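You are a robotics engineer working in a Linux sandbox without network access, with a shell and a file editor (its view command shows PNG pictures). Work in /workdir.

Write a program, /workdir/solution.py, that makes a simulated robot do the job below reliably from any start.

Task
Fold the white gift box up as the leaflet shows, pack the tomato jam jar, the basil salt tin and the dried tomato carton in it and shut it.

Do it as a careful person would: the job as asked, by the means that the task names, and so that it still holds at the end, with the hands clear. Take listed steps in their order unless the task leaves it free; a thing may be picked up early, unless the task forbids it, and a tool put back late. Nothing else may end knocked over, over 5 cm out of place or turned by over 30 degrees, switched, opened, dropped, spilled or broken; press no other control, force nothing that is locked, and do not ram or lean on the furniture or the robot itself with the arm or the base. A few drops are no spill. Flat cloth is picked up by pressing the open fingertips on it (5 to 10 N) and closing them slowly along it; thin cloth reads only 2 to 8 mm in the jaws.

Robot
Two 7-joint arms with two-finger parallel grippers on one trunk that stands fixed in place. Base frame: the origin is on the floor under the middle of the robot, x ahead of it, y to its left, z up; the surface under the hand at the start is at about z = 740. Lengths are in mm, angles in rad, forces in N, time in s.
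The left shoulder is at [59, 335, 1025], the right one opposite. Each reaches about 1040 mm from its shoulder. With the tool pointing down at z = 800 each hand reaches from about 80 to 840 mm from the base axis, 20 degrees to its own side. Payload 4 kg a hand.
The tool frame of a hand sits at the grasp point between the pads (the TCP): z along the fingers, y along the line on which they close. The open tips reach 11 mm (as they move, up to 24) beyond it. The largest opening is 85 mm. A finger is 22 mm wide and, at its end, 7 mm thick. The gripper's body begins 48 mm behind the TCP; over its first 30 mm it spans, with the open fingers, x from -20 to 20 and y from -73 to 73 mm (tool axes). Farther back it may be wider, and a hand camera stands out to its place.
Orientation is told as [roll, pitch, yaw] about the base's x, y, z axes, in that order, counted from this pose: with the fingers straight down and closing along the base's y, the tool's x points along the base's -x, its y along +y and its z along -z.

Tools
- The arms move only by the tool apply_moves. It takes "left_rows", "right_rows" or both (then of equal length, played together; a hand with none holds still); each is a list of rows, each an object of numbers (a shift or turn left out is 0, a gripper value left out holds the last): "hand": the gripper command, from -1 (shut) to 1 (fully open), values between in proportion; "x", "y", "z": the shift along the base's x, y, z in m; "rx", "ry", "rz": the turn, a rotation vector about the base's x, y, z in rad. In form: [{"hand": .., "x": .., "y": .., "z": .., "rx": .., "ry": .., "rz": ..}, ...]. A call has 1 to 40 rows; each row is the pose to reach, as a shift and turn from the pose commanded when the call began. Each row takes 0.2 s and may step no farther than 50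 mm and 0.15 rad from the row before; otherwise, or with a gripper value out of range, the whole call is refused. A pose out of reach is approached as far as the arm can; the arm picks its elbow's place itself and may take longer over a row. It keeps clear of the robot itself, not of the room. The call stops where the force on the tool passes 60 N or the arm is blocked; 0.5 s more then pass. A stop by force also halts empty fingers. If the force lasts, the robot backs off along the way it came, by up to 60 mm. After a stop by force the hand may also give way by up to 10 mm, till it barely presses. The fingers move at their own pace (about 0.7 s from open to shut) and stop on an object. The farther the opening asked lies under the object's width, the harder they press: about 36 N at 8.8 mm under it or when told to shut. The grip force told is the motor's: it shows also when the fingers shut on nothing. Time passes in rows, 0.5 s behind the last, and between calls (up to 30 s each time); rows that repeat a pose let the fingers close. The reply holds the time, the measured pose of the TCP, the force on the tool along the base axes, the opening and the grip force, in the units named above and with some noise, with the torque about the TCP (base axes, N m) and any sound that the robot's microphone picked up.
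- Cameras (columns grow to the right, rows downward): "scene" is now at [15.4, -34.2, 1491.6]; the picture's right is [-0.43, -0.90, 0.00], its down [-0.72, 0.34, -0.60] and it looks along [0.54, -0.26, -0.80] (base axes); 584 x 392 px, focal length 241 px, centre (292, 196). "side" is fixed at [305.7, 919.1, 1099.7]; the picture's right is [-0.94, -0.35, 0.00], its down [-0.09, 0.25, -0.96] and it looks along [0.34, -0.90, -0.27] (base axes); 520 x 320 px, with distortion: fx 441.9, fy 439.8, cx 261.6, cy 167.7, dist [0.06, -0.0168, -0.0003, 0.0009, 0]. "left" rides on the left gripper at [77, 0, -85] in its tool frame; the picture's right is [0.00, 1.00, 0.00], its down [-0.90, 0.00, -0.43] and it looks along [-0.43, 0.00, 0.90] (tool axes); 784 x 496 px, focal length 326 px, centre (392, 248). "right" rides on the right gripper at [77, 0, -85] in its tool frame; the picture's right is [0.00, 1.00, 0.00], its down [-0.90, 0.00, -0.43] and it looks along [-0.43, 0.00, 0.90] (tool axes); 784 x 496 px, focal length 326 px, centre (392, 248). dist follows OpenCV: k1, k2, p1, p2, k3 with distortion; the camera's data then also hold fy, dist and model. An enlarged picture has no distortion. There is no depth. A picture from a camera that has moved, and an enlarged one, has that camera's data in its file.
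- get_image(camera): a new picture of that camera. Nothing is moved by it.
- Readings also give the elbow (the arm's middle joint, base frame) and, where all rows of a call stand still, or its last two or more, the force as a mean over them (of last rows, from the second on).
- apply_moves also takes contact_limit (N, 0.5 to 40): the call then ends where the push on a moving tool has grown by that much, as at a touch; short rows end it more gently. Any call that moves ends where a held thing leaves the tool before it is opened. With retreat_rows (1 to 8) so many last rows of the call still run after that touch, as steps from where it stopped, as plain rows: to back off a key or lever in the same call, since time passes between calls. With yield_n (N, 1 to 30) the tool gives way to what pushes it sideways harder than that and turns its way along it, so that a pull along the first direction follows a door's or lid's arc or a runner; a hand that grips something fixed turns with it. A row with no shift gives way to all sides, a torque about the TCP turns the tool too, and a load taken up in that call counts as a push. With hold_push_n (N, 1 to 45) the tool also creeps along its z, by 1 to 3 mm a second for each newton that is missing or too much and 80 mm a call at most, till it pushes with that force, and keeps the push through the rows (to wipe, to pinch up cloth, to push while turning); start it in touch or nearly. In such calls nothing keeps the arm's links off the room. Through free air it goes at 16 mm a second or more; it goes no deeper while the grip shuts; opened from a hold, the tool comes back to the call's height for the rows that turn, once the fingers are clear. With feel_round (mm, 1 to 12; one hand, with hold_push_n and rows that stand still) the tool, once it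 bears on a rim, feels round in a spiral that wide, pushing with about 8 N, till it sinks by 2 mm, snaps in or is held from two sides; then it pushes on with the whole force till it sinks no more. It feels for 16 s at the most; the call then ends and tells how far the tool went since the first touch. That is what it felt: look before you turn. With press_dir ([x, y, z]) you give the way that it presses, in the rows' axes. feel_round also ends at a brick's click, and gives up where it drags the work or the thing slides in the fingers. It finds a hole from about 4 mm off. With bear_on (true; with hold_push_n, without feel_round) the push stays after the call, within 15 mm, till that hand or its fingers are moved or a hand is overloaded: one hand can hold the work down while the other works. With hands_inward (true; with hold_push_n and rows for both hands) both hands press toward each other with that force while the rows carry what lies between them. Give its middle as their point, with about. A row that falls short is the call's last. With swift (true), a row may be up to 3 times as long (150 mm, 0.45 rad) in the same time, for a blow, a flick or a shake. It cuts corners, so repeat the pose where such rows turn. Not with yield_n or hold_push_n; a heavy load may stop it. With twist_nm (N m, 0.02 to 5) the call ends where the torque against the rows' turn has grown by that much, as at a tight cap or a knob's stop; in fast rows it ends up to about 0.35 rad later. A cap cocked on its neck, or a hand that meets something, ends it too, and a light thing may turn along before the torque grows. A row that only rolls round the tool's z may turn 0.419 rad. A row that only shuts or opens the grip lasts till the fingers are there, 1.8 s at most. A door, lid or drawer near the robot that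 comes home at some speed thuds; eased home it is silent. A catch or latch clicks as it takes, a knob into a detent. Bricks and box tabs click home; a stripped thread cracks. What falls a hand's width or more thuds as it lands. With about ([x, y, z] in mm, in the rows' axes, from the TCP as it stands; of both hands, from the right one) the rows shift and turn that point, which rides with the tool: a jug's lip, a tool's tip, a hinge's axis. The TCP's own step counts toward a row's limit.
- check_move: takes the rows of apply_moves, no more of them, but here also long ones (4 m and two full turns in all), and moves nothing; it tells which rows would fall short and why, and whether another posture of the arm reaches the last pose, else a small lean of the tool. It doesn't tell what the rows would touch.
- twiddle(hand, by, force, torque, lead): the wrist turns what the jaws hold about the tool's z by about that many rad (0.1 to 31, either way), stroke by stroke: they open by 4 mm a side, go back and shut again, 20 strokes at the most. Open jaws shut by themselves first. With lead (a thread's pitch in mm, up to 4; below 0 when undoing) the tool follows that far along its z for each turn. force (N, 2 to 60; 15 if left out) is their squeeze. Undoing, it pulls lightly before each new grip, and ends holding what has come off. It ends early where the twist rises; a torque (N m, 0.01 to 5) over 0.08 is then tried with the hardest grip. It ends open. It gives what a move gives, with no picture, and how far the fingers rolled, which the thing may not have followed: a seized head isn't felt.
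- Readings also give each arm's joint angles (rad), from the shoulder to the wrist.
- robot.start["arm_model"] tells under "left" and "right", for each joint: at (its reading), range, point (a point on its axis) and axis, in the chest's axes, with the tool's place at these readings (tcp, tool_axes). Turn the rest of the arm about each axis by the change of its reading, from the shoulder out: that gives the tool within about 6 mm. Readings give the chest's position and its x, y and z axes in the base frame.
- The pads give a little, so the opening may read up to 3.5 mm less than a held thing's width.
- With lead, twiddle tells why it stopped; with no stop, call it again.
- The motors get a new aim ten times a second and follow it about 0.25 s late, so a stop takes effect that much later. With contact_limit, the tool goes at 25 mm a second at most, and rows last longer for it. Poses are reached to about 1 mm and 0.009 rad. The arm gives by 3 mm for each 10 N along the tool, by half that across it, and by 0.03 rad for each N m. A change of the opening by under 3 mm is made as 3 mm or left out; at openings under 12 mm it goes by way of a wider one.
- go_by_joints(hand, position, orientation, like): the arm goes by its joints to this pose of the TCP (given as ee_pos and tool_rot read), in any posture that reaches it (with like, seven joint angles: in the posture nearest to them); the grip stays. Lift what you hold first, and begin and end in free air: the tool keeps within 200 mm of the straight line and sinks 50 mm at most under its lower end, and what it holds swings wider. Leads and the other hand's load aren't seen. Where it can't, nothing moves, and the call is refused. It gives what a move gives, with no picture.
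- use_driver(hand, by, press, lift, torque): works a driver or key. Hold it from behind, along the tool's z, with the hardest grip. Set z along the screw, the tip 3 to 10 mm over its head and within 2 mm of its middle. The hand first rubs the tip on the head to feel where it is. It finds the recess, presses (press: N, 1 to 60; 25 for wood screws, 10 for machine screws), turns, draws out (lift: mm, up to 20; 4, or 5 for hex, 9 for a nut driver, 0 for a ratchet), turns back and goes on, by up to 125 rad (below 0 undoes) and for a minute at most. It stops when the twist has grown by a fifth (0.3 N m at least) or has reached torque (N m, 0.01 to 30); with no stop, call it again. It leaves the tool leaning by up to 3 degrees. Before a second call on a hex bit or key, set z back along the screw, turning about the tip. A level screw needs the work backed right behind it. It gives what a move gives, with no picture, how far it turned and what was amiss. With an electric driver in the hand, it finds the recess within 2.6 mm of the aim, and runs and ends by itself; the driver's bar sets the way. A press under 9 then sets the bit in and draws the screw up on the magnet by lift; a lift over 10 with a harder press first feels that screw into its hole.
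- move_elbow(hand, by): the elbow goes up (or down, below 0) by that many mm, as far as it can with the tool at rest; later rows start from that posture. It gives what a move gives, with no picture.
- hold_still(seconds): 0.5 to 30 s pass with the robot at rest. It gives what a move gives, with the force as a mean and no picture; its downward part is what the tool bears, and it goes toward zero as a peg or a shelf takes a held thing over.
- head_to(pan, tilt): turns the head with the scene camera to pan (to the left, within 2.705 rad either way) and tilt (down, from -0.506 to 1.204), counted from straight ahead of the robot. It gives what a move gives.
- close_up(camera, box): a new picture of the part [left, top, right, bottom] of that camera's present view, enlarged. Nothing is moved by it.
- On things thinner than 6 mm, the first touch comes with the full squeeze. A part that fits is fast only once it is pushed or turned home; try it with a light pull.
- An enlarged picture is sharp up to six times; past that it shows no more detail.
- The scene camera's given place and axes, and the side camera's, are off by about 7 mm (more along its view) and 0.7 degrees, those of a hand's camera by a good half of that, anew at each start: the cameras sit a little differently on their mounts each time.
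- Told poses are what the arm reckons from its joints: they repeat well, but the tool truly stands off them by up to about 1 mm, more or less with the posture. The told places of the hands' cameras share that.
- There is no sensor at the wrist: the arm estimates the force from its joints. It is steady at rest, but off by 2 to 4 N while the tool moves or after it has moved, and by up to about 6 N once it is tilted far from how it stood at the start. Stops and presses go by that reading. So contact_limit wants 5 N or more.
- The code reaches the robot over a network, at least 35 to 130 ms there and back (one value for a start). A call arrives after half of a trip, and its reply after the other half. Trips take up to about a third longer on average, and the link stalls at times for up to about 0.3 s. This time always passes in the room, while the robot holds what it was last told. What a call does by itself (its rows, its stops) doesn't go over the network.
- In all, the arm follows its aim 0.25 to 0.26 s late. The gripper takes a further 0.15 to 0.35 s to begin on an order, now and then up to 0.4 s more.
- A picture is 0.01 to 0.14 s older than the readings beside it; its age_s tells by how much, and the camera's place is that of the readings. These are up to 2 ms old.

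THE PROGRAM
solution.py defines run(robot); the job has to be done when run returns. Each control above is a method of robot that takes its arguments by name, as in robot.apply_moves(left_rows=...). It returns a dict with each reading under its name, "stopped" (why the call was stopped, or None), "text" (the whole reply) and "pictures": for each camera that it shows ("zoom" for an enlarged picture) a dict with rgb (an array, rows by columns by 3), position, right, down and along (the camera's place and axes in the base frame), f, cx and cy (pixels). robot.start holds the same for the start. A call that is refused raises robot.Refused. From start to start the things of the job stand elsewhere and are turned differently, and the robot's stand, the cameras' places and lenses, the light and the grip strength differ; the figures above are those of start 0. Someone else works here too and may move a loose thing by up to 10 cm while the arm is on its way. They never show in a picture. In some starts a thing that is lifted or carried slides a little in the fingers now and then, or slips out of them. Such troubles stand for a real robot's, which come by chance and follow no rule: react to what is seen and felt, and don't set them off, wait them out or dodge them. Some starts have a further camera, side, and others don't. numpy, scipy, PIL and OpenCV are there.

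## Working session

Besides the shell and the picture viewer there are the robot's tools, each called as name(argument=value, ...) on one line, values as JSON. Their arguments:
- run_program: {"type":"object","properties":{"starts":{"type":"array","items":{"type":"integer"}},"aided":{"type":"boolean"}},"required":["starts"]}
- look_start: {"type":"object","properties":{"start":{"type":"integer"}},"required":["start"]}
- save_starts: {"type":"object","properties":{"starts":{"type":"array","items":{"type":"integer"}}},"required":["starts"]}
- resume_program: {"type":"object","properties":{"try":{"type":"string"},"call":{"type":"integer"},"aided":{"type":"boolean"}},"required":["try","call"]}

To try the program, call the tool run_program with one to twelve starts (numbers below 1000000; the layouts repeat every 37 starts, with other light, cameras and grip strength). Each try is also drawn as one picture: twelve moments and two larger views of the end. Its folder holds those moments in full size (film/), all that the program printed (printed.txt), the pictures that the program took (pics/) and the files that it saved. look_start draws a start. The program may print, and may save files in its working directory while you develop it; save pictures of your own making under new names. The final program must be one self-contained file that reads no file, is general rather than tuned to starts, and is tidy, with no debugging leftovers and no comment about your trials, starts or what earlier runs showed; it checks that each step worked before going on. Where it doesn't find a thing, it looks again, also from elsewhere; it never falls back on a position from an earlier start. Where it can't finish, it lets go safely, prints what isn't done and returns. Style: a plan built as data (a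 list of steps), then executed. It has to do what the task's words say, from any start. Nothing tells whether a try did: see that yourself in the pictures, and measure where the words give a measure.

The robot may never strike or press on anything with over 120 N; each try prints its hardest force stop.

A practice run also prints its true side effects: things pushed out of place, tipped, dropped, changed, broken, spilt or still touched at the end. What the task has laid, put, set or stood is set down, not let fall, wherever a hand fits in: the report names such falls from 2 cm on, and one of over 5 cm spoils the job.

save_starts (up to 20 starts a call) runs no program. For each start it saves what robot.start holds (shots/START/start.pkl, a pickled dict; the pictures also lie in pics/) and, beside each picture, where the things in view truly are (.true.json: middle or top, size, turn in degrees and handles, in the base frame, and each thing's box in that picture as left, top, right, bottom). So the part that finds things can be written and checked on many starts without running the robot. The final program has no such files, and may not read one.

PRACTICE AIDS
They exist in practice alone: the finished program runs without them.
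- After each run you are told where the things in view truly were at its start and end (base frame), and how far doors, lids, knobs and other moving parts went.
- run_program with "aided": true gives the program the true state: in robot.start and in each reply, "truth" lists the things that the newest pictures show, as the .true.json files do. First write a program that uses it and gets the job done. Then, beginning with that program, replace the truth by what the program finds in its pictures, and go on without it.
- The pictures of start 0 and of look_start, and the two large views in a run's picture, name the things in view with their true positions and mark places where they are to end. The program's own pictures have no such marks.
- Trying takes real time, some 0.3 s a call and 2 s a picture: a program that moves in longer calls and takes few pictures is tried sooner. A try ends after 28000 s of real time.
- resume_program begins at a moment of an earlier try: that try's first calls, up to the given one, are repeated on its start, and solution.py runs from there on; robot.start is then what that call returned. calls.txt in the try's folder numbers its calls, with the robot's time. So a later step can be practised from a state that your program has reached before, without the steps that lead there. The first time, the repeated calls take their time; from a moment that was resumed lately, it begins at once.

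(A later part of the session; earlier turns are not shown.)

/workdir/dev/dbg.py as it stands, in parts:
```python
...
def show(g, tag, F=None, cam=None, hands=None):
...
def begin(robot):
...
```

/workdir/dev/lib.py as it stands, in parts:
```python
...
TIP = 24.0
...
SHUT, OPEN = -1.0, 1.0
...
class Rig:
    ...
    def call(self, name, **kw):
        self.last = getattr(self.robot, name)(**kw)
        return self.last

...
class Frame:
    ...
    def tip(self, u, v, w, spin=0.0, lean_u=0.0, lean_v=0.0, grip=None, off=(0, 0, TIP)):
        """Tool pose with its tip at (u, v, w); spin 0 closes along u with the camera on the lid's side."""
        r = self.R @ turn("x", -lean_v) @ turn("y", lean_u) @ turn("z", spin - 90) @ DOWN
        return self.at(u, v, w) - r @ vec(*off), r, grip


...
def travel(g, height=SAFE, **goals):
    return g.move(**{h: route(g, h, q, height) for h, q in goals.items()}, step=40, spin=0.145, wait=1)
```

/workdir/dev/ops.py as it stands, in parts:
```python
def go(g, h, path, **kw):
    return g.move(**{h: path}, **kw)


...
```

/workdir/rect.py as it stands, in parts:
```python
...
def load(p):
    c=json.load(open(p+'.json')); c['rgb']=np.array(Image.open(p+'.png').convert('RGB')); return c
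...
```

```bash
cd /workdir/dev; cat lib.py dbg.py ops.py; echo ------; cat roll_ok.py; echo -----; cat e4.py; cat mk.sh
```

```text
import math
import numpy as np
from scipy.spatial.transform import Rotation as Rot

TABLE = 740.0
TIP = 24.0
DOWN = np.diag([-1.0, 1.0, -1.0])
SIDES = ("left", "right")
SHUT, OPEN = -1.0, 1.0


class Stuck(Exception):
    """A step did not do what it should."""


def vec(*a):
    return np.array(a, float)


def turn(axis, deg):
    return Rot.from_euler(axis, deg, degrees=True).as_matrix()


def jaw(mm):
    return float(np.clip(mm / 42.5 - 1, -1, 1))


class Rig:
    def __init__(self, robot):
        self.robot = robot
        self.last = robot.start
        self.cmd, self.grip = {}, {}
        for h in SIDES:
            self.cmd[h] = self.pose(h)
            self.grip[h] = jaw(self.last[h + "_opening"])

    def pose(self, h):
        r = self.last
        return vec(*r[h + "_ee_pos"]), Rot.from_euler("xyz", r[h + "_tool_rot"]).as_matrix() @ DOWN

    def force(self, h):
        return vec(*self.last[h + "_contact_force"])

    def call(self, name, **kw):
        self.last = getattr(self.robot, name)(**kw)
        return self.last

    def move(self, left=None, right=None, step=30.0, spin=0.12, wait=0, **kw):
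        paths = {h: list(p) for h, p in zip(SIDES, (left, right)) if p}
        n = max(len(p) for p in paths.values())
        rows = {h: [] for h in paths}
        at = {h: (*self.cmd[h], self.grip[h]) for h in paths}
        for i in range(n):
            to = {}
            for h, p in paths.items():
                w = tuple(p[min(i, len(p) - 1)]) + (None, None)
                to[h] = tuple(a if b is None else b for a, b in zip(at[h], w))
            rv = {h: Rot.from_matrix(to[h][1] @ at[h][1].T).as_rotvec() for h in paths}
            k = max(1, *[math.ceil(max(np.linalg.norm(to[h][0] - at[h][0]) / step, np.linalg.norm(rv[h]) / spin) - 1e-6) for h in paths])
            for j in range(1, k + 1):
                for h in paths:
                    rows[h].append((at[h][0] + (to[h][0] - at[h][0]) * j / k, Rot.from_rotvec(rv[h] * j / k).as_matrix() @ at[h][1], to[h][2]))
            at = to
        for h in paths:
            rows[h] += [rows[h][-1]] * wait
        total = len(rows[h])
        for a in range(0, total, 40):
            args = {}
            for h in paths:
                p0, r0 = self.cmd[h]
                out = []
                for p, r, g in rows[h][a:a + 40]:
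                    d = (p - p0) / 1000
                    w = Rot.from_matrix(r @ r0.T).as_rotvec()
                    out.append(dict(zip(("hand", "x", "y", "z", "rx", "ry", "rz"), map(float, (g, *d, *w)))))
                args[h + "_rows"] = out
            self.call("apply_moves", **args, **kw)
            for h in paths:
                p, r, self.grip[h] = rows[h][min(a + 40, total) - 1]
                short = "out of reach" in self.last["text"]
                self.cmd[h] = self.pose(h) if short or self.last["stopped"] or "hold_push_n" in kw else (p, r)
            if self.last["stopped"] and "commanded pose is now the measured" in self.last["text"]:
                self.cmd = {h: self.pose(h) for h in SIDES}
            if short:
                raise Stuck([l for l in self.last["text"].splitlines() if "out of reach" in l][0])
            if self.last["stopped"]:
                break
        return self.last["stopped"]


class Frame:
    def __init__(self, x, y, yaw):
        self.o, self.yaw = vec(x, y, TABLE), yaw
        self.R = turn("z", yaw)

    def at(self, u, v, w):
        return self.o + self.R @ vec(u, v, w)

    def local(self, p):
        return self.R.T @ (p - self.o)

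    def tip(self, u, v, w, spin=0.0, lean_u=0.0, lean_v=0.0, grip=None, off=(0, 0, TIP)):
        """Tool pose with its tip at (u, v, w); spin 0 closes along u with the camera on the lid's side."""
        r = self.R @ turn("x", -lean_v) @ turn("y", lean_u) @ turn("z", spin - 90) @ DOWN
        return self.at(u, v, w) - r @ vec(*off), r, grip


HAND = {1: "left", -1: "right"}
SIGN = {"left": 1, "right": -1}
SAFE = 110.0


def heading(h, r):
    """Turn of the tool about the vertical, unwrapped into the span that the wrist allows."""
    z = r[:, 2]
    axis = np.cross(z, [0, 0, -1])
    n = np.linalg.norm(axis)
    upright = Rot.from_rotvec(axis / n * math.atan2(n, -z[2])).as_matrix() @ r if n > 1e-9 else r
    a = SIGN[h] * math.degrees(math.atan2(-upright[1, 0], -upright[0, 0]))
    return SIGN[h] * ((a + 45) % 360 - 45)


def route(g, h, goal, height=SAFE):
    """Waypoints up, across and down to the goal, turning the long way where the wrist needs it."""
    p, r = g.cmd[h]
    top = max(TABLE + TIP + height, goal[0][2])
    a, b = vec(p[0], p[1], max(p[2], min(top, p[2] + 400))), vec(goal[0][0], goal[0][1], top)
    h0, h1 = heading(h, r), heading(h, goal[1])
    t0, t1 = (Rot.from_matrix(q @ DOWN @ turn("z", -k)).as_rotvec() for q, k in ((r, h0), (goal[1], h1)))
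    path = [(a, r)]
    for k in np.linspace(0, 1, 5)[1:]:
        path.append((a + (b - a) * k, Rot.from_rotvec(t0 + (t1 - t0) * k).as_matrix() @ turn("z", h0 + (h1 - h0) * k) @ DOWN, goal[2]))
    return path + [goal]


def travel(g, height=SAFE, **goals):
    return g.move(**{h: route(g, h, q, height) for h, q in goals.items()}, step=40, spin=0.145, wait=1)

SEEN = {}
def truth(r):
    return {t["name"].replace("white gift box ", ""): t for t in r.get("truth") or []}
def true_frame(r):
    T = truth(r); b = vec(*T["white gift box"]["centre"]); ds = []
    for n, t in T.items():
        if "pivot" in t and n in ("lid", "lid flap", "inner wall", "wall top") and abs(t["now"]) < 1 and all(abs(T[k]["now"]) < 1 for k in ("back wall", "front wall") if k in T):
            for p in [t["centre"], t["pivot"]] + t.get("handles", []):
                d = (vec(*p) - b)[:2] * (1 if "lid" in n else -1); ds.append(d * np.linalg.norm(d))
    yaw = T["white gift box"]["yaw"]
    if ds:
        v = np.sum(ds, 0); y2 = math.degrees(math.atan2(-v[0], v[1]))
        if abs((y2 - yaw + 180) % 360 - 180) < 1: yaw = y2
    return Frame(b[0], b[1], yaw)
ABBR = {"left side": "LS", "right side": "RS", "left front ear": "LFE", "right front ear": "RFE", "left back ear": "LBE", "right back ear": "RBE", "front wall": "FW", "wall top": "WT", "inner wall": "IW", "back wall": "BW", "lid": "LID", "lid flap": "FL", "left lid wing": "LW", "right lid wing": "RW"}
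def show(g, tag, F=None, cam=None, hands=None):
    r = g.last
    extra = [l for l in r["text"].split("\n") if not any(l.startswith(k) for k in ("time_s", "left_", "right_", "chest", "head", "stops so far", "left joints", "right joints"))]
    s = f"[{tag}] t={r['time_s']}"
    for h in hands or SIDES:
        p, R = g.pose(h); t = p + R[:, 2] * TIP; f = g.force(h)
        if F: t = F.local(t); f = F.R.T @ f
        s += f" {h[0].upper()}tip={np.round(t,1).tolist()} e={np.linalg.norm(p-g.cmd[h][0]):.1f} f={np.round(f).astype(int).tolist()}"
    if cam:
        keep = g.last
        r = g.robot.get_image(camera=cam)
    T = truth(r)
    if "white gift box" in T:
        b = T["white gift box"]; s += f" box={b['centre']},{b['yaw']},{b['tilt']}"
    s += " " + " ".join(f"{ABBR[n]}={T[n]['now']:.0f}" for n in ABBR if n in T and abs(T[n]["now"] - SEEN.get(n, 0)) >= 1)
    SEEN.update({n: T[n]["now"] for n in ABBR if n in T and abs(T[n]["now"] - SEEN.get(n, 0)) >= 1})
    print(s.replace(", ", ","), *[e[:260] for e in extra])
def begin(robot):
    g = Rig(robot)
    hs = [h for h in SIDES if np.linalg.norm(g.force(h)) > 6]
    if hs:
        g.move(**{h: [(g.cmd[h][0] + vec(0, 0, 32), None)] for h in hs}, step=8, wait=2)
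        for h in hs: g.cmd[h] = g.pose(h)
    g.call("get_image", camera="scene")
    return g, true_frame(g.last)


def go(g, h, path, **kw):
    return g.move(**{h: path}, **kw)


def posture(g):
    for h in SIDES:
        g.call("go_by_joints", hand=h, position=[450, SIGN[h] * 250, 980], orientation=[0, 0, math.pi], like=[-0.1, 0.4, -0.5, 1.6, 0.2, 1.2, -0.3])
        g.cmd[h] = g.pose(h)


def drag(g, F, goal):
    half = (goal.yaw - F.yaw) / 2
    def P(k, s, w):
        c = F.o + (goal.o - F.o) * k
        return Frame(c[0], c[1], 90 + half * (2 * k - 1)).tip(s * 105, 0, w, s * 225, lean_u=s * 10, grip=SHUT)
    both = lambda ks, w: {HAND[s]: [P(k, s, w) for k in ks] for s in (1, -1)}
    travel(g, **{HAND[s]: P(0, s, 14) for s in (1, -1)})
    g.move(**both([0], -1), step=4, wait=1); show(g, "press", F)
    g.move(**both(np.linspace(0, 1, 9)[1:], -1), step=10, spin=0.06, wait=1); show(g, "dragged", goal)
    g.move(**both([1], 14), step=8)


def hold_pose(F, s, u, v, w, lean=25, lean_v=0):
    return F.tip(u, v, w, s * 270, lean_u=s * lean, lean_v=lean_v, grip=SHUT)


def lag(g, h):
    return g.pose(h)[0] - g.cmd[h][0]


def lift_edge(g, h, P, hinge, length, top, pre):
    """P(a, w): pose with the finger's leading edge a out from the middle and w high. Returns how far out the crease was felt."""
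    out = P(1, 0)[0] - P(0, 0)[0]
    for attempt in range(4):
        edge = hinge + length
        go(g, h, [P(edge + 9, 10), P(edge + 9, -4)], step=6, wait=1)
        go(g, h, [P(edge - pre, -4)], step=5, wait=1)
        hinge += lag(g, h) @ out - pre + 1
        r = length - pre - 1
        print("felt", round(hinge, 1), np.round(g.force(h)))
        arc = [P(hinge + r, -4)] + [P(hinge + r * math.cos(t), 1 + r * math.sin(t)) for t in np.radians(np.arange(0, top + 1, 4))]
        go(g, h, arc, step=3)
        if np.linalg.norm(lag(g, h)) > 4:
            return hinge
        print("slipped")
        go(g, h, [P(hinge + length + 12, 1 + r)], step=15)
    raise Stuck("edge")


def fold_side(g, F, s, low=2):
    h, o = HAND[s], HAND[-s]
    P = lambda a, w, lean=-5: F.tip(s * a, 0, w, s * 270, lean_u=s * lean, grip=SHUT, off=(-11, 0, TIP))
    travel(g, **{h: P(143, 12), o: hold_pose(F, -s, 0, 0, 12)})
    go(g, o, [hold_pose(F, -s, 0, 0, -14)], step=5, wait=1)
    lift_edge(g, h, P, 86.5, 48.1, 56, 17); show(g, "lifted", F)
    go(g, h, [P(95, 31), P(84, 34, 0), P(68, 30, 0), P(56, 18, 0), P(52, low, 0)], step=5, wait=2); show(g, "over", F)
    go(g, h, [P(56, 25, 0), P(80, 38, 0), P(110, 38, 0)], step=8, wait=1); show(g, "rest", F, hands=[h])


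def fold_ear(g, F, s, e, over=175):
    h, o = HAND[s], HAND[-s]
    def P(phi, r=38.0, w=20.0, gap=0.0):
        t = math.radians(phi)
        d, n = vec(-math.sin(t), math.cos(t)), vec(math.cos(t), math.sin(t))
        c = vec(86.5, 78.3) + r * d + (1.5 + gap + 11 * abs(n[0]) + 10 * abs(n[1])) * n
        return F.tip(s * c[0], e * c[1], w, s * 270, grip=SHUT)
    travel(g, **{h: P(0, gap=42), o: hold_pose(F, -s, 0, -e * 20, 12, 20)})
    go(g, o, [hold_pose(F, -s, 0, -e * 20, -4, 20)], step=5, wait=1)
    go(g, h, [P(a) for a in np.linspace(0, over, 18)], step=8, wait=2); show(g, "ear over", F)
    go(g, h, [P(a) for a in np.linspace(over, 60, 8)], step=12, wait=1); show(g, "ear rest", F, hands=[h])


def tip_depth(opening):
    return float(np.interp(opening, [0, 25, 50, 70, 85], [24, 24, 21, 16.5, 11]))


def shift_tray(g, F, goal, h="left"):
    s = SIGN[h]
    P = lambda K, w, o: K.tip(0, -78.1, w, s * 270, grip=jaw(o))
    travel(g, **{h: P(F, 70, 36)})
    go(g, h, [P(F, 24, 36), P(F, 24, 0)], step=12, wait=4); print("pinch", g.last[h + "_opening"])
    go(g, h, [P(F, 26, 0), P(goal, 26, 0), P(goal, 24, 0)], step=12, spin=0.05, wait=1)
    go(g, h, [P(goal, 24, 30)], wait=3)
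    go(g, h, [P(goal, 80, 30)], step=20)


def crease(g, F, h, P, hinge, length, hold, low=-6):
    o = HAND[-SIGN[h]]
    travel(g, **{h: P(hinge + length + 9, 12), o: hold(12)})
    go(g, o, [hold(-12)], step=6, wait=1)
    hinge = lift_edge(g, h, P, hinge, length, 56, 15); show(g, "lifted", F)
    k = length / 48
    go(g, h, [P(hinge + a * k, w * k if w > 0 else w, 0) for a, w in ((8, 31), (-3, 34), (-19, 30), (-31, 18), (-36, low))], step=5, wait=2); show(g, "over", F)
    go(g, h, [P(hinge + a * k, w * k, 0) for a, w in ((-31, 25), (-7, 38), (24, 38))], step=8, wait=1); show(g, "rest", F, hands=[h])


def fold_wing(g, F, s):
    P = lambda a, w, lean=-5: F.tip(s * a, 215, w, s * 270, lean_u=s * lean, grip=SHUT, off=(-11, 0, TIP))
    crease(g, F, HAND[s], P, 82, 39.5, lambda w: hold_pose(F, -s, s * 8, 215, w, 20))


def fold_flap(g, F, s):
    P = lambda a, w, lean=-5: F.tip(0, a, w, 0, lean_v=lean, grip=SHUT, off=(-11, 0, TIP))
    crease(g, F, HAND[s], P, 282.6, 39, lambda w: F.tip(0, 190, w, -s * 180, lean_v=-20, grip=SHUT))
------

def run(robot):
    g, F = begin(robot); s=1
    h, o = HAND[s], HAND[-s]
    L = lambda a, w, lean=4: F.tip(0, -a, w, s * 180, lean_v=lean, grip=SHUT, off=(-11, 0, TIP))
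    A = lambda v, w, lean=28: F.tip(0, v, w, 0, lean_u=-s * 8, lean_v=lean, grip=SHUT, off=(-11, 0, TIP))
    travel(g, **{h: L(195,25), o: A(25,25)})
    go(g, o, [A(25,-2)], step=6, wait=1)
    hinge,length,pre=133,48.3,13
    go(g, h, [L(hinge + length + 9, -7)], step=5, wait=1); show(g,"down",F)
    go(g, h, [L(hinge + length - pre, -7)], step=4, wait=1); show(g,"pre",F,hands=[h])
    go(g,h,[L(hinge + (length - pre-3) * math.cos(t), 1.0 + (length - pre-3) * math.sin(t)) for t in np.radians(np.arange(0, 61, 5))]+[L(135,33)],step=3); show(g,f"arc",F,hands=[h])
    go(g,h,[L(152,52),L(188,40,0),L(188,10,0)],step=10); show(g,f"off",F,hands=[h])
    go(g,h,[L(150,18,0),L(128,21,0)],step=5); show(g,"push",F,hands=[h])
    F = true_frame(g.last)
    go(g,h,[L(81.5+49*math.cos(math.radians(t)),1.5+49*math.sin(math.radians(t)),-max(0,t-50)*0.4) for t in np.arange(30,96,5)],step=5); show(g,"up",F,hands=[h])
    go(g,h,[L(73,45,-22)],step=4,wait=1); show(g,"ridge",F,hands=[h])
    go(g,o,[A(25,30),A(0,80),A(-44,74)],step=12,wait=1); show(g,"above",F)
    for t in (0,20,40,60,80):
        go(g,o,[A(-77+30*math.cos(math.radians(t)),52-30*math.sin(math.radians(t)))],step=4); show(g,f"{t}",F)
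        if g.force(o)[2]>35: return
    for v in (-76,-81,-86):
        go(g,o,[A(v,20)],step=3,wait=1); show(g,f"{v}",F)
    go(g,h,[L(68,34,-22)],step=4,wait=2); show(g,"press",F)
    g.call("get_image",camera=o)
    go(g,o,[A(-40,25),A(-10,90)],step=12,wait=1); show(g,"A off",F)
    go(g,h,[L(85,110,-22)],step=10,wait=2); show(g,"B off",F)
    g.call("get_image",camera=o)
-----

def run(robot):
    g, F = begin(robot)
    travel(g, right=F.tip(-250,0,120,-270))
    shift_tray(g, F, Frame(600,170,90)); g.call("get_image", camera="scene"); F = true_frame(g.last); print(F.o,F.yaw)
    for s in (1,-1):
        fold_ear(g, F, s, 1); F = true_frame(g.last)
    for s in (1,-1):
        fold_wing(g, F, s); F = true_frame(g.last)
    fold_flap(g, F, -1)
    travel(g, left=F.tip(200,0,120,270), right=F.tip(-200,0,120,-270))
    show(g,"end",F,"scene")
#!/bin/bash
cd /workdir/dev; cat "$@" > ../solution.py; python3 -m py_compile ../solution.py
```

```bash
cd /workdir/runs/034_start4; ls; cat calls.txt | tail -70; cat printed.txt | cut -c1-330; ls film pics
```

```text
calls.txt
film
film.png
pics
printed.txt
solution.py
30 95.4 s apply_moves
31 102.8 s apply_moves
32 105.9 s apply_moves
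33 106.0 s get_image
34 110.6 s apply_moves
35 110.7 s get_image
36 119.4 s apply_moves
37 120.6 s apply_moves
38 122.4 s apply_moves
39 124.7 s apply_moves
40 126.6 s apply_moves
41 131.2 s apply_moves
42 134.0 s apply_moves
43 137.1 s apply_moves
44 140.9 s apply_moves
45 142.1 s apply_moves
46 145.3 s apply_moves
47 147.1 s apply_moves
48 148.2 s apply_moves
49 149.4 s apply_moves
50 150.6 s apply_moves
51 151.8 s apply_moves
52 153.0 s apply_moves
53 154.1 s apply_moves
54 155.3 s apply_moves
55 157.1 s apply_moves
56 157.2 s get_image
57 159.9 s apply_moves
58 162.5 s apply_moves
59 162.7 s get_image
60 162.8 s get_image
61 171.2 s apply_moves
62 174.9 s apply_moves
63 178.3 s apply_moves
64 181.5 s apply_moves
65 183.5 s apply_moves
66 184.6 s apply_moves
67 184.7 s get_image
68 187.9 s apply_moves
69 189.5 s apply_moves
70 196.1 s apply_moves
71 199.3 s apply_moves
72 202.9 s apply_moves
73 204.5 s apply_moves
74 211.1 s apply_moves
75 214.2 s apply_moves
76 218.0 s apply_moves
77 219.6 s apply_moves
78 221.1 s apply_moves
79 222.9 s apply_moves
80 226.9 s apply_moves
81 230.9 s apply_moves
82 233.9 s apply_moves
83 236.9 s apply_moves
84 238.5 s apply_moves
85 240.1 s apply_moves
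86 241.8 s apply_moves
87 245.8 s apply_moves
88 249.8 s apply_moves
89 252.8 s apply_moves
90 259.2 s apply_moves
91 264.8 s apply_moves
92 270.9 s apply_moves
93 272.7 s apply_moves
94 276.9 s apply_moves
95 280.9 s apply_moves
96 283.9 s apply_moves
97 292.5 s apply_moves
98 293.5 s apply_moves
99 293.6 s get_image
pinch 9.6
[600. 169. 740.] 90.0
[ear over] t=196.1 Ltip=[69.4,41.4,20.0] e=0.5 f=[-1,-2,0] Rtip=[1.0,-21.4,6.2] e=10.4 f=[-3,4,13] box=[601.0,170.0,741.0],90.0,0 LS=90 RS=90 LFE=90 RFE=90 LBE=-24 RBE=172 FW=90 WT=78 IW=100
[ear rest] t=199.3 Ltip=[61.0,110.5,20.9] e=1.0 f=[-2,-1,0] box=[601.0,170.0,741.0],90.0,0 RBE=91
[ear over] t=211.1 Ltip=[-0.0,-21.5,6.1] e=10.2 f=[3,4,17] Rtip=[-68.5,42.0,20.5] e=1.5 f=[3,3,1] box=[601.0,170.0,741.0],90.0,0 LBE=172
[ear rest] t=214.2 Rtip=[-61.4,111.6,19.9] e=0.7 f=[0,1,0] box=[601.0,170.0,741.0],90.0,0 LBE=92
felt 80.1 [ 2. 25. 12.]
[lifted] t=226.9 Ltip=[118.6,214.8,26.2] e=14.4 f=[27,-1,17] Rtip=[6.5,213.0,5.9] e=18.1 f=[-11,5,30] box=[603.0,169.0,742.0],91.0,0 RW=39
[over] t=230.9 Ltip=[64.4,213.7,4.9] e=11.6 f=[12,2,25] Rtip=[6.7,212.9,6.2] e=18.2 f=[-14,6,30] box=[603.0,169.0,742.0],91.0,0 RW=172
[rest] t=233.9 Ltip=[110.7,215.0,31.8] e=0.6 f=[0,-1,1] box=[603.0,169.0,742.0],91.0,0 RW=92
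felt 81.7 [ -2. -21.  15.]
[lifted] t=245.8 Ltip=[-6.4,214.5,5.7] e=17.8 f=[6,4,46] Rtip=[-125.5,214.0,20.2] e=18.8 f=[-26,2,8] box=[603.0,171.0,742.0],91.0,0 LW=29
[over] t=249.8 Ltip=[-6.0,214.4,6.0] e=18.0 f=[7,4,45] Rtip=[-65.7,214.5,5.3] e=11.8 f=[-14,5,25] box=[603.0,171.0,742.0],91.0,0 LW=172
[rest] t=252.8 Rtip=[-112.4,215.2,31.2] e=0.2 f=[0,1,1] box=[603.0,171.0,742.0],91.0,0 LW=93
felt 278.1 [-15.  -1.   9.]
[lifted] t=276.9 Ltip=[1.6,186.6,5.7] e=18.1 f=[4,3,42] Rtip=[1.5,316.2,22.8] e=14.3 f=[-2,18,6] box=[614.0,167.0,742.0],91.0,0 FL=33
[over] t=280.9 Ltip=[1.6,186.1,5.7] e=18.1 f=[4,2,41] Rtip=[1.5,258.9,5.2] e=11.2 f=[-5,5,22] box=[615.0,166.0,742.0],91.0,0 FL=172
[rest] t=283.9 Rtip=[1.3,307.8,31.0] e=0.5 f=[0,0,1] box=[615.0,166.0,742.0],91.0,0 FL=93
[end] t=293.5 Ltip=[200.7,1.3,119.3] e=1.2 f=[0,0,0] Rtip=[-198.9,0.0,120.0] e=1.0 f=[1,2,1] box=[614.0,166.0,742.0],91.0,0 
film:
00_106s.png
01_127s.png
02_134s.png
03_151s.png
04_163s.png
05_185s.png
06_185s.png
07_211s.png
08_237s.png
09_265s.png
10_281s.png
11_294s.png

pics:
086_right.json
086_right.png
087_scene.json
087_scene.png
096_scene.json
096_scene.png
135_scene.json
135_scene.png
```

```bash
cd /workdir; ls; ls start0/pics; cat rect.py; ls shots; ls shots/4 shots/4/pics
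```

```text
__pycache__
dev
geo.py
pics
prof.py
rect.py
runs
shots
solution.py
start0
summ.py
topm.py
000_left.json
000_left.png
000_right.json
000_right.png
000_scene.json
000_scene.png
000_side.json
000_side.png
import json,numpy as np,cv2,sys
from PIL import Image
def load(p):
    c=json.load(open(p+'.json')); c['rgb']=np.array(Image.open(p+'.png').convert('RGB')); return c
def proj(c,P):
    d=P-np.array(c['position']); z=d@np.array(c['along'])
    return np.stack([c['cx']+c['f']*(d@np.array(c['right']))/z, c['cy']+c['f']*(d@np.array(c['down']))/z],-1)
def rectify(c,o,yaw,ur,vr,sc,z=743):
    u=np.array([np.cos(yaw),np.sin(yaw),0]); v=np.array([-np.sin(yaw),np.cos(yaw),0])
    U,V=np.meshgrid(np.arange(ur[0],ur[1],1/sc),np.arange(vr[0],vr[1],1/sc),indexing='ij')
    P=np.array([o[0],o[1],z])+U[...,None]*u+V[...,None]*v
    q=proj(c,P).astype(np.float32)-0.5
    return cv2.remap(c['rgb'],q[...,0],q[...,1],cv2.INTER_CUBIC)
if __name__=='__main__':
    c=load('runs/003_start7/pics/007_zoom')
    im=rectify(c,(620,88),np.radians(-2.3),(-160,160),(-210,350),3)
    g=im.astype(float); sat=(g.max(2)-g.min(2))/g.max(2)
    m=((sat<0.3)&(g.max(2)>80)).astype(np.uint8)
    cs,h=cv2.findContours(m,cv2.RETR_CCOMP,cv2.CHAIN_APPROX_NONE)
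    for k in cs:
        if cv2.contourArea(k)>300:
            a=cv2.approxPolyDP(k,2.5,True)[:,0]/3+[-210,-160]
            print([(round(float(p[1]),1),round(float(p[0]),1)) for p in a])
    for x in range(-200,350,50): cv2.line(im,((x+210)*3,0),((x+210)*3,20),(255,0,0)); cv2.putText(im,str(x),((x+210)*3,35),0,.5,(255,255,0))
    for x in range(-150,160,50): cv2.line(im,(0,(x+160)*3),(20,(x+160)*3),(255,0,0)); cv2.putText(im,str(x),(25,(x+160)*3),0,.5,(255,255,0))
    Image.fromarray(im).save('/tmp/a.png')
0
1
10
11
12
13
14
15
16
17
18
19
2
20
21
22
23
24
25
26
3
4
5
6
7
8
9
shots/4:
pics
start.pkl

shots/4/pics:
000_left.json
000_left.png
000_left.true.json
000_right.json
000_right.png
000_right.true.json
000_scene.json
000_scene.png
000_scene.true.json
000_side.json
000_side.png
000_side.true.json
```

View /workdir/runs/034_start4/film.png

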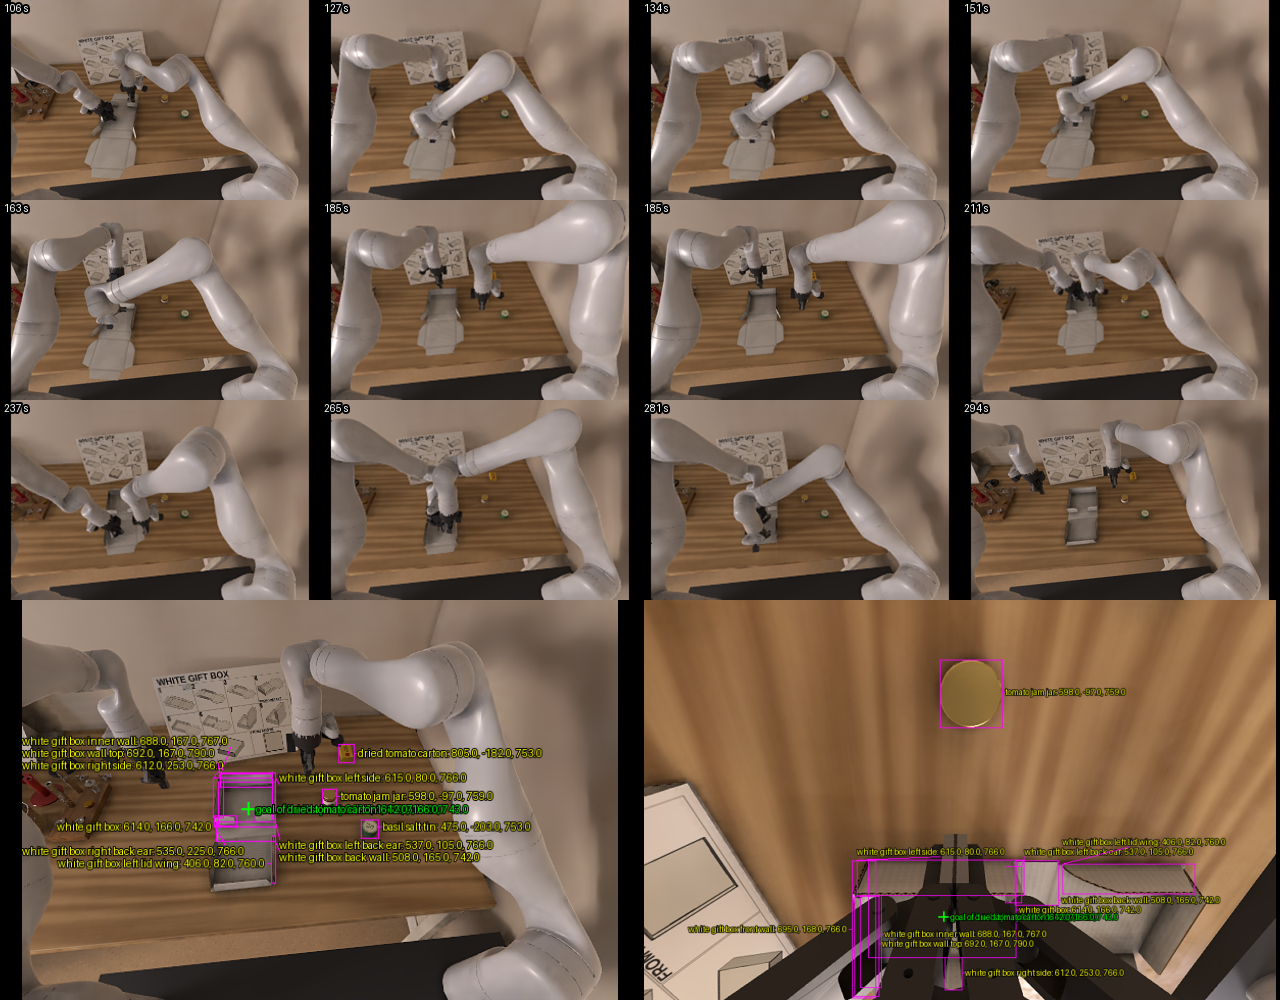

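View /workdir/runs/034_start4/film/09_265s.png

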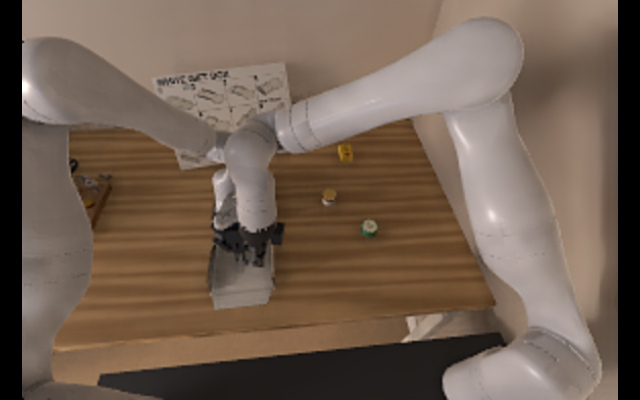

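```bash
cd /workdir/dev; cat > e8.py <<'EOF'

def run(robot):
    g, F = begin(robot)
    h, o = "right", "left"
    P = lambda a, w, lean=2: F.tip(0, a, w, 0, lean_v=lean, grip=SHUT, off=(-11, 0, TIP))
    H = lambda w: F.tip(0, 15, w, 180, lean_v=-22, grip=SHUT)
    travel(g, **{h: P(300, 12), o: H(12)})
    go(g, o, [H(-8)], step=6, wait=1)
    go(g, h, [P(300, -1), P(277, -1)], step=5, wait=1); show(g, "pre", F)
    r = 202.6 - 7
    A = lambda t: P(81.5 + r * math.cos(math.radians(t)), r * math.sin(math.radians(t)) - 1)
    for a, b in ((0, 10), (10, 25), (25, 45), (45, 70)):
        go(g, h, [A(t) for t in np.linspace(a, b, 6)[1:]], step=8, wait=1); show(g, f"arc{b}", F)
    go(g, h, [P(200, 200), P(330, 200)], step=20, wait=1); show(g, "off", F, "scene")
EOF
./mk.sh lib.py dbg.py ops.py e8.py
```

```text
(no output)
```

resume_program(try="runs/034_start4", call=99, aided=true)

```text
start 4: the program crashed; ended at 318 s after 9 calls; force stops 1, the hardest at 67 N; side effects: gift is still touched; picture: runs/035_start4/film.png
truly, at the start (base frame, mm): white gift box middle [597.0, 168.0, 741.0], turned 64.0 degrees; tomato jam jar middle [598.0, -97.0, 759.0], turned 9.0 degrees; white gift box inside top [596.0, 168.0, 743.0], turned 64.0 degrees; basil salt tin middle [475.0, -203.0, 753.0], turned -123.0 degrees; dried tomato carton middle [805.0, -182.0, 753.0], turned 0.0 degrees; white gift box back wall middle [502.0, 214.0, 741.0], turned to -0.0 degrees (shut 90.0, open 0.0); white gift box lid middle [412.0, 257.0, 741.0], turned to 0.0 degrees (shut 90.0, open 0.0); white gift box right back ear middle [551.0, 313.0, 741.0], turned to 0.0 degrees (shut 90.0, open 0.0); white gift box right lid wing middle [452.0, 349.0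, 741.0], turned to 0.0 degrees (shut 90.0, open 0.0); white gift box left lid wing middle [365.0, 168.0, 741.0], turned to 0.0 degrees (shut 90.0, open 0.0); white gift box left back ear middle [455.0, 114.0, 741.0], turned to 0.0 degrees (shut 90.0, open 0.0); white gift box lid flap middle [325.0, 299.0, 741.0], turned to 0.0 degrees (shut 90.0, open 0.0); white gift box right side middle [645.0, 267.0, 741.0], turned to 0.0 degrees (shut 90.0, open 0.0); white gift box left side middle [549.0, 68.0, 741.0], turned to 0.0 degrees (shut 90.0, open 0.0); white gift box front wall middle [693.0, 122.0, 741.0], turned to -0.0 degrees (shut 90.0, open 0.0); white gift box right front ear middle [742.0, 221.0, 741.0], turned to -0.0 degrees (shut 90.0, open 0.0)
truly, at the end (base frame, mm): white gift box middle [616.0, 166.0, 741.0], turned 91.0 degrees; tomato jam jar middle [598.0, -97.0, 759.0], turned 9.0 degrees; white gift box inside top [615.0, 166.0, 743.0], turned 91.0 degrees; basil salt tin middle [475.0, -203.0, 753.0], turned -123.0 degrees; dried tomato carton middle [805.0, -182.0, 753.0], turned 0.0 degrees; white gift box inner wall middle [691.0, 167.0, 767.0], turned to 100.6 degrees (shut 90.0, open 0.0); white gift box left side middle [618.0, 79.0, 766.0], turned to 89.5 degrees (shut 90.0, open 0.0); white gift box wall top middle [695.0, 167.0, 790.0], turned to 78.4 degrees (shut 90.0, open 0.0); white gift box right side middle [615.0, 252.0, 766.0], turned to 89.6 degrees (shut 90.0, open 0.0); white gift box front wall middle [698.0, 167.0, 766.0], turned to 89.5 degrees (shut 90.0, open 0.0); white gift box left back ear middle [540.0, 105.0, 766.0], turned to 91.6 degrees (shut 90.0, open 0.0); white gift box right back ear middle [538.0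, 224.0, 766.0], turned to 91.0 degrees (shut 90.0, open 0.0); white gift box back wall middle [511.0, 164.0, 743.0], turned to 2.9 degrees (shut 90.0, open 0.0); white gift box lid flap middle [341.0, 161.0, 792.0], turned to 93.0 degrees (shut 90.0, open 0.0); white gift box lid middle [412.0, 163.0, 758.0], turned to 7.9 degrees (shut 90.0, open 0.0); white gift box left lid wing middle [413.0, 81.0, 777.0], turned to 92.8 degrees (shut 90.0, open 0.0)
truly, parts that move: white gift box back wall turns from 90 (shut) to 0 (open) degrees: -0 at the start, -0.1 to 20.6 on the way, 2.9 at the end; white gift box lid turns from 90 (shut) to 0 (open) degrees: 0 at the start, 0 to 30.4 on the way, 7.9 at the end; white gift box right back ear turns from 90 (shut) to 0 (open) degrees: 0 at the start, -35.7 to 172 on the way, 91 at the end; white gift box right lid wing turns from 90 (shut) to 0 (open) degrees: 0 at the start, 0 to 172 on the way, 92.3 at the end; white gift box left lid wing turns from 90 (shut) to 0 (open) degrees: 0 at the start, 0 to 172 on the way, 92.8 at the end; white gift box left back ear turns from 90 (shut) to 0 (open) degrees: 0 at the start, -24.1 to 172 on the way, 91.6 at the end; white gift box lid flap turns from 90 (shut) to 0 (open) degrees: 0 at the start, -0.1 to 172 on the way, 93 at the end; white gift box right side turns from 90 (shut) to 0 (open) degrees: 0 at the start, 0 to 89.7 on the way, 89.6 at the end
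[pre] t=307.0 Ltip=[-0.9,13.0,6.3] e=14.5 f=[1,5,22] Rtip=[0.3,293.6,0.3] e=5.7 f=[-1,9,6] box=[615.0,166.0,741.0],91.0,0 LS=90 RS=90 LFE=90 RFE=90 LBE=92 RBE=91 FW=90 WT=78 IW=101 FL=93
[arc10] t=308.8 Ltip=[-1.3,12.3,6.3] e=14.7 f=[1,3,21] Rtip=[-0.2,289.8,31.8] e=4.6 f=[0,6,1] box=[616.0,166.0,741.0],91.0,0 BW=4 LID=6
[arc25] t=311.6 Ltip=[-1.3,12.1,6.3] e=14.7 f=[1,2,21] Rtip=[-0.0,274.2,80.6] e=4.3 f=[0,5,0] box=[616.0,166.0,741.0],91.0,0 BW=12 LID=15
[arc45] t=315.1 Ltip=[-1.4,12.0,6.3] e=14.7 f=[1,2,21] Rtip=[-0.6,231.8,137.0] e=1.1 f=[1,2,1] box=[616.0,166.0,741.0],91.0,0 BW=21 LID=30
Traceback (most recent call last):
  File "solution.py", line 297, in run
    go(g, h, [A(t) for t in np.linspace(a, b, 6)[1:]], step=8, wait=1); show(g, f"arc{b}", F)
    ~~^^^^^^^^^^^^^^^^^^^^^^^^^^^^^^^^^^^^^^^^^^^^^^^^^^^^^^^^^^^^^^^^
  File "solution.py", line 182, in go
    return g.move(**{h: path}, **kw)
           ~~~~~~^^^^^^^^^^^^^^^^^^^
  File "solution.py", line 85, in move
    raise Stuck([l for l in self.last["text"].splitlines() if "out of reach" in l][0])
<run_path>.Stuck: right hand out of reach, approached as far as the arm can: row 12 (row 12: the arm would meet the other arm; short by 8.0 mm and 0.0 rad)
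```

```bash
cd /workdir/dev; cat > e8.py <<'EOF'

def run(robot):
    g, F = begin(robot)
    h, o = "left", "right"
    P = lambda a, w, lean=2, back=0: F.tip(0, a, w, 0, lean_u=0, lean_v=lean, grip=SHUT, off=(-11, 0, TIP - back))
    H = lambda w: F.tip(5, 12, w, -180, lean_u=-14, lean_v=-20, grip=SHUT)
    travel(g, **{h: P(300, 12), o: H(14)})
    go(g, o, [H(-10)], step=6, wait=1)
    go(g, h, [P(300, -1), P(278, -1)], step=5, wait=1); show(g, "pre", F)
    def A(phi):
        b, f = math.radians(phi / 2), math.radians(phi)
        pre = np.interp(phi, [0, 25, 45], [6, 5, 0])
        return P(81.5 + 48 * math.cos(b) + (154.6 - pre) * math.cos(f), 48 * math.sin(b) + (154.6 - pre) * math.sin(f) - 1, np.interp(phi, [0, 20, 70], [2, 2, 35]), np.interp(phi, [0, 25, 50], [0, 0, 12]))
    for a, b in ((0, 25), (25, 45), (45, 70)):
        go(g, h, [A(t) for t in np.linspace(a, b, 6)[1:]], step=10, wait=1); show(g, f"arc{b}", F)
    for v, w in ((124, 116), (100, 80), (85, 62), (74, 60)):
        go(g, h, [P(v, w, 35)], step=12, wait=1); show(g, f"slide{v}", F)
    g.call("get_image", camera="scene")
    go(g, h, [P(150, 60, 45), P(240, 110, 45)], step=20, wait=1); show(g, "off", F, "scene")
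EOF
./mk.sh lib.py dbg.py ops.py e8.py
```

```text
(no output)
```

resume_program(try="runs/034_start4", call=99, aided=true)

```text
start 4: the program crashed; ended at 299 s after 2 calls; force stops 0; side effects: none; picture: runs/036_start4/film.png
truly, at the start (base frame, mm): white gift box middle [597.0, 168.0, 741.0], turned 64.0 degrees; tomato jam jar middle [598.0, -97.0, 759.0], turned 9.0 degrees; white gift box inside top [596.0, 168.0, 743.0], turned 64.0 degrees; basil salt tin middle [475.0, -203.0, 753.0], turned -123.0 degrees; dried tomato carton middle [805.0, -182.0, 753.0], turned 0.0 degrees; white gift box back wall middle [502.0, 214.0, 741.0], turned to -0.0 degrees (shut 90.0, open 0.0); white gift box lid middle [412.0, 257.0, 741.0], turned to 0.0 degrees (shut 90.0, open 0.0); white gift box right back ear middle [551.0, 313.0, 741.0], turned to 0.0 degrees (shut 90.0, open 0.0); white gift box right lid wing middle [452.0, 349.0, 741.0], turned to 0.0 degrees (shut 90.0, open 0.0); white gift box left lid wing middle [365.0, 168.0, 741.0], turned to 0.0 degrees (shut 90.0, open 0.0); white gift box left back ear middle [455.0, 114.0, 741.0], turned to 0.0 degrees (shut 90.0, open 0.0); white gift box lid flap middle [325.0, 299.0, 741.0], turned to 0.0 degrees (shut 90.0, open 0.0); white gift box right side middle [645.0, 267.0, 741.0], turned to 0.0 degrees (shut 90.0, open 0.0); white gift box left side middle [549.0, 68.0, 741.0], turned to 0.0 degrees (shut 90.0, open 0.0); white gift box front wall middle [693.0, 122.0, 741.0], turned to -0.0 degrees (shut 90.0, open 0.0); white gift box right front ear middle [742.0, 221.0, 741.0], turned to -0.0 degrees (shut 90.0, open 0.0)
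truly, at the end (base frame, mm): white gift box middle [614.0, 166.0, 742.0], turned 91.0 degrees; tomato jam jar middle [598.0, -97.0, 759.0], turned 9.0 degrees; white gift box inside top [612.0, 166.0, 743.0], turned 91.0 degrees; basil salt tin middle [475.0, -203.0, 753.0], turned -123.0 degrees; dried tomato carton middle [805.0, -182.0, 753.0], turned 0.0 degrees; white gift box left side middle [615.0, 80.0, 766.0], turned to 89.5 degrees (shut 90.0, open 0.0); white gift box right lid wing middle [403.0, 244.0, 760.0], turned to 92.3 degrees (shut 90.0, open 0.0); white gift box left back ear middle [537.0, 105.0, 766.0], turned to 91.6 degrees (shut 90.0, open 0.0); white gift box left front ear middle [693.0, 110.0, 766.0], turned to 89.6 degrees (shut 90.0, open 0.0); white gift box wall top middle [692.0, 167.0, 790.0], turned to 78.4 degrees (shut 90.0, open 0.0); white gift box lid flap middle [332.0, 162.0, 761.0], turned to 92.9 degrees (shut 90.0, open 0.0); white gift box lid middle [407.0, 163.0, 741.0], turned to 0.0 degrees (shut 90.0, open 0.0); white gift box inner wall middle [688.0, 167.0, 767.0], turned to 100.6 degrees (shut 90.0, open 0.0); white gift box front wall middle [695.0, 168.0, 766.0], turned to 89.5 degrees (shut 90.0, open 0.0); white gift box right back ear middle [535.0, 225.0, 766.0], turned to 91.0 degrees (shut 90.0, open 0.0); white gift box back wall middle [508.0, 165.0, 742.0], turned to -0.0 degrees (shut 90.0, open 0.0)
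truly, parts that move: white gift box back wall turns from 90 (shut) to 0 (open) degrees: -0 at the start, -0 to -0 on the way, -0 at the end; white gift box lid turns from 90 (shut) to 0 (open) degrees: 0 at the start, 0 to 0 on the way, 0 at the end; white gift box right back ear turns from 90 (shut) to 0 (open) degrees: 0 at the start, 0 to 91 on the way, 91 at the end; white gift box right lid wing turns from 90 (shut) to 0 (open) degrees: 0 at the start, 0 to 92.3 on the way, 92.3 at the end; white gift box left lid wing turns from 90 (shut) to 0 (open) degrees: 0 at the start, 0 to 92.8 on the way, 92.8 at the end; white gift box left back ear turns from 90 (shut) to 0 (open) degrees: 0 at the start, 0 to 91.6 on the way, 91.6 at the end; white gift box lid flap turns from 90 (shut) to 0 (open) degrees: 0 at the start, 0 to 92.9 on the way, 92.9 at the end; white gift box right side turns from 90 (shut) to 0 (open) degrees: 0 at the start, 0 to 89.6 on the way, 89.6 at the end
Traceback (most recent call last):
  File "solution.py", line 291, in run
    travel(g, **{h: P(300, 12), o: H(14)})
    ~~~~~~^^^^^^^^^^^^^^^^^^^^^^^^^^^^^^^^
  File "solution.py", line 137, in travel
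    return g.move(**{h: route(g, h, q, height) for h, q in goals.items()}, step=40, spin=0.145, wait=1)
           ~~~~~~^^^^^^^^^^^^^^^^^^^^^^^^^^^^^^^^^^^^^^^^^^^^^^^^^^^^^^^^^^^^^^^^^^^^^^^^^^^^^^^^^^^^^^
  File "solution.py", line 85, in move
    raise Stuck([l for l in self.last["text"].splitlines() if "out of reach" in l][0])
<run_path>.Stuck: right hand out of reach, approached as far as the arm can: row 25 (row 25: joint 4 at its end (1 is at the shoulder); short by 6.0 mm and 0.035 rad)
```

```bash
cd /workdir; python3 - <<'EOF'
import pickle,numpy as np,json
s=pickle.load(open('shots/4/start.pkl','rb'))
print(s.keys())
m=s['arm_model']['left']
print(json.dumps(m,default=lambda a:np.round(a,3).tolist()))
t=json.load(open('shots/4/pics/000_scene.true.json'))
for x in (t if isinstance(t,list) else t['things']): print(x['name'],end='; ')
EOF
cd dev; sed -i 's/h, o = "left", "right"/h, o = "right", "left"/; s/F.tip(0, a, w, 0, lean_u=0, lean_v=lean/F.tip(0, a, w, 0, lean_u=-18, lean_v=lean/; s/F.tip(5, 12, w, -180, lean_u=-14, lean_v=-20/F.tip(-5, 12, w, 180, lean_u=18, lean_v=-18/' e8.py; ./mk.sh lib.py dbg.py ops.py e8.py
```

```text
dict_keys(['stopped', 'text', 'time_s', 'left_ee_pos', 'left_tool_rot', 'left_contact_force', 'left_ft_torque', 'left_opening', 'left_gripper_force', 'left_joint angles', 'left_elbow', 'right_ee_pos', 'right_tool_rot', 'right_contact_force', 'right_ft_torque', 'right_opening', 'right_gripper_force', 'right_joint angles', 'right_elbow', 'chest position', 'chest axes', 'head pan, tilt', 'pictures', 'arm_model'])
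{"at": [-0.22427, 0.33458, -0.54594, 1.50657, 0.1768, 1.34792, 2.80544], "range": [[-3.05433, 3.05433], [-2.19911, 2.19911], [-3.05433, 3.05433], [0.03491, 2.53073], [-3.05433, 3.05433], [-2.04204, 2.04204], [-3.05433, 3.05433]], "point": [[60.0, 330.0, -128.4], [58.8, 335.2, 0.0], [124.7, 356.8, 198.7], [190.3, 366.2, 398.5], [380.4, 293.2, 353.9], [477.9, 259.0, 330.6], [478.2, 258.9, 163.2]], "axis": [[0.0, 0.0, -1.0], [-0.2224, 0.975, 0.0], [0.3201, 0.073, 0.9445], [0.2881, 0.9423, -0.1705], [0.9212, -0.3213, -0.2194], [0.3296, 0.9441, 0.0011], [0.0019, 0.0005, -1.0]], "slides": [false, false, false, false, false, false, false], "tcp": [478.5, 259.0, 21.1], "tool_axes": [[-1.0, -0.0002, -0.0019], [-0.0002, 1.0, 0.0005], [0.0019, 0.0005, -1.0]]}
white gift box; tomato jam jar; white gift box inside; basil salt tin; dried tomato carton; white gift box back wall; white gift box lid; white gift box right back ear; white gift box right lid wing; white gift box left lid wing; white gift box left back ear; white gift box lid flap; white gift box right side; white gift box left side; white gift box front wall; white gift box right front ear; 
```

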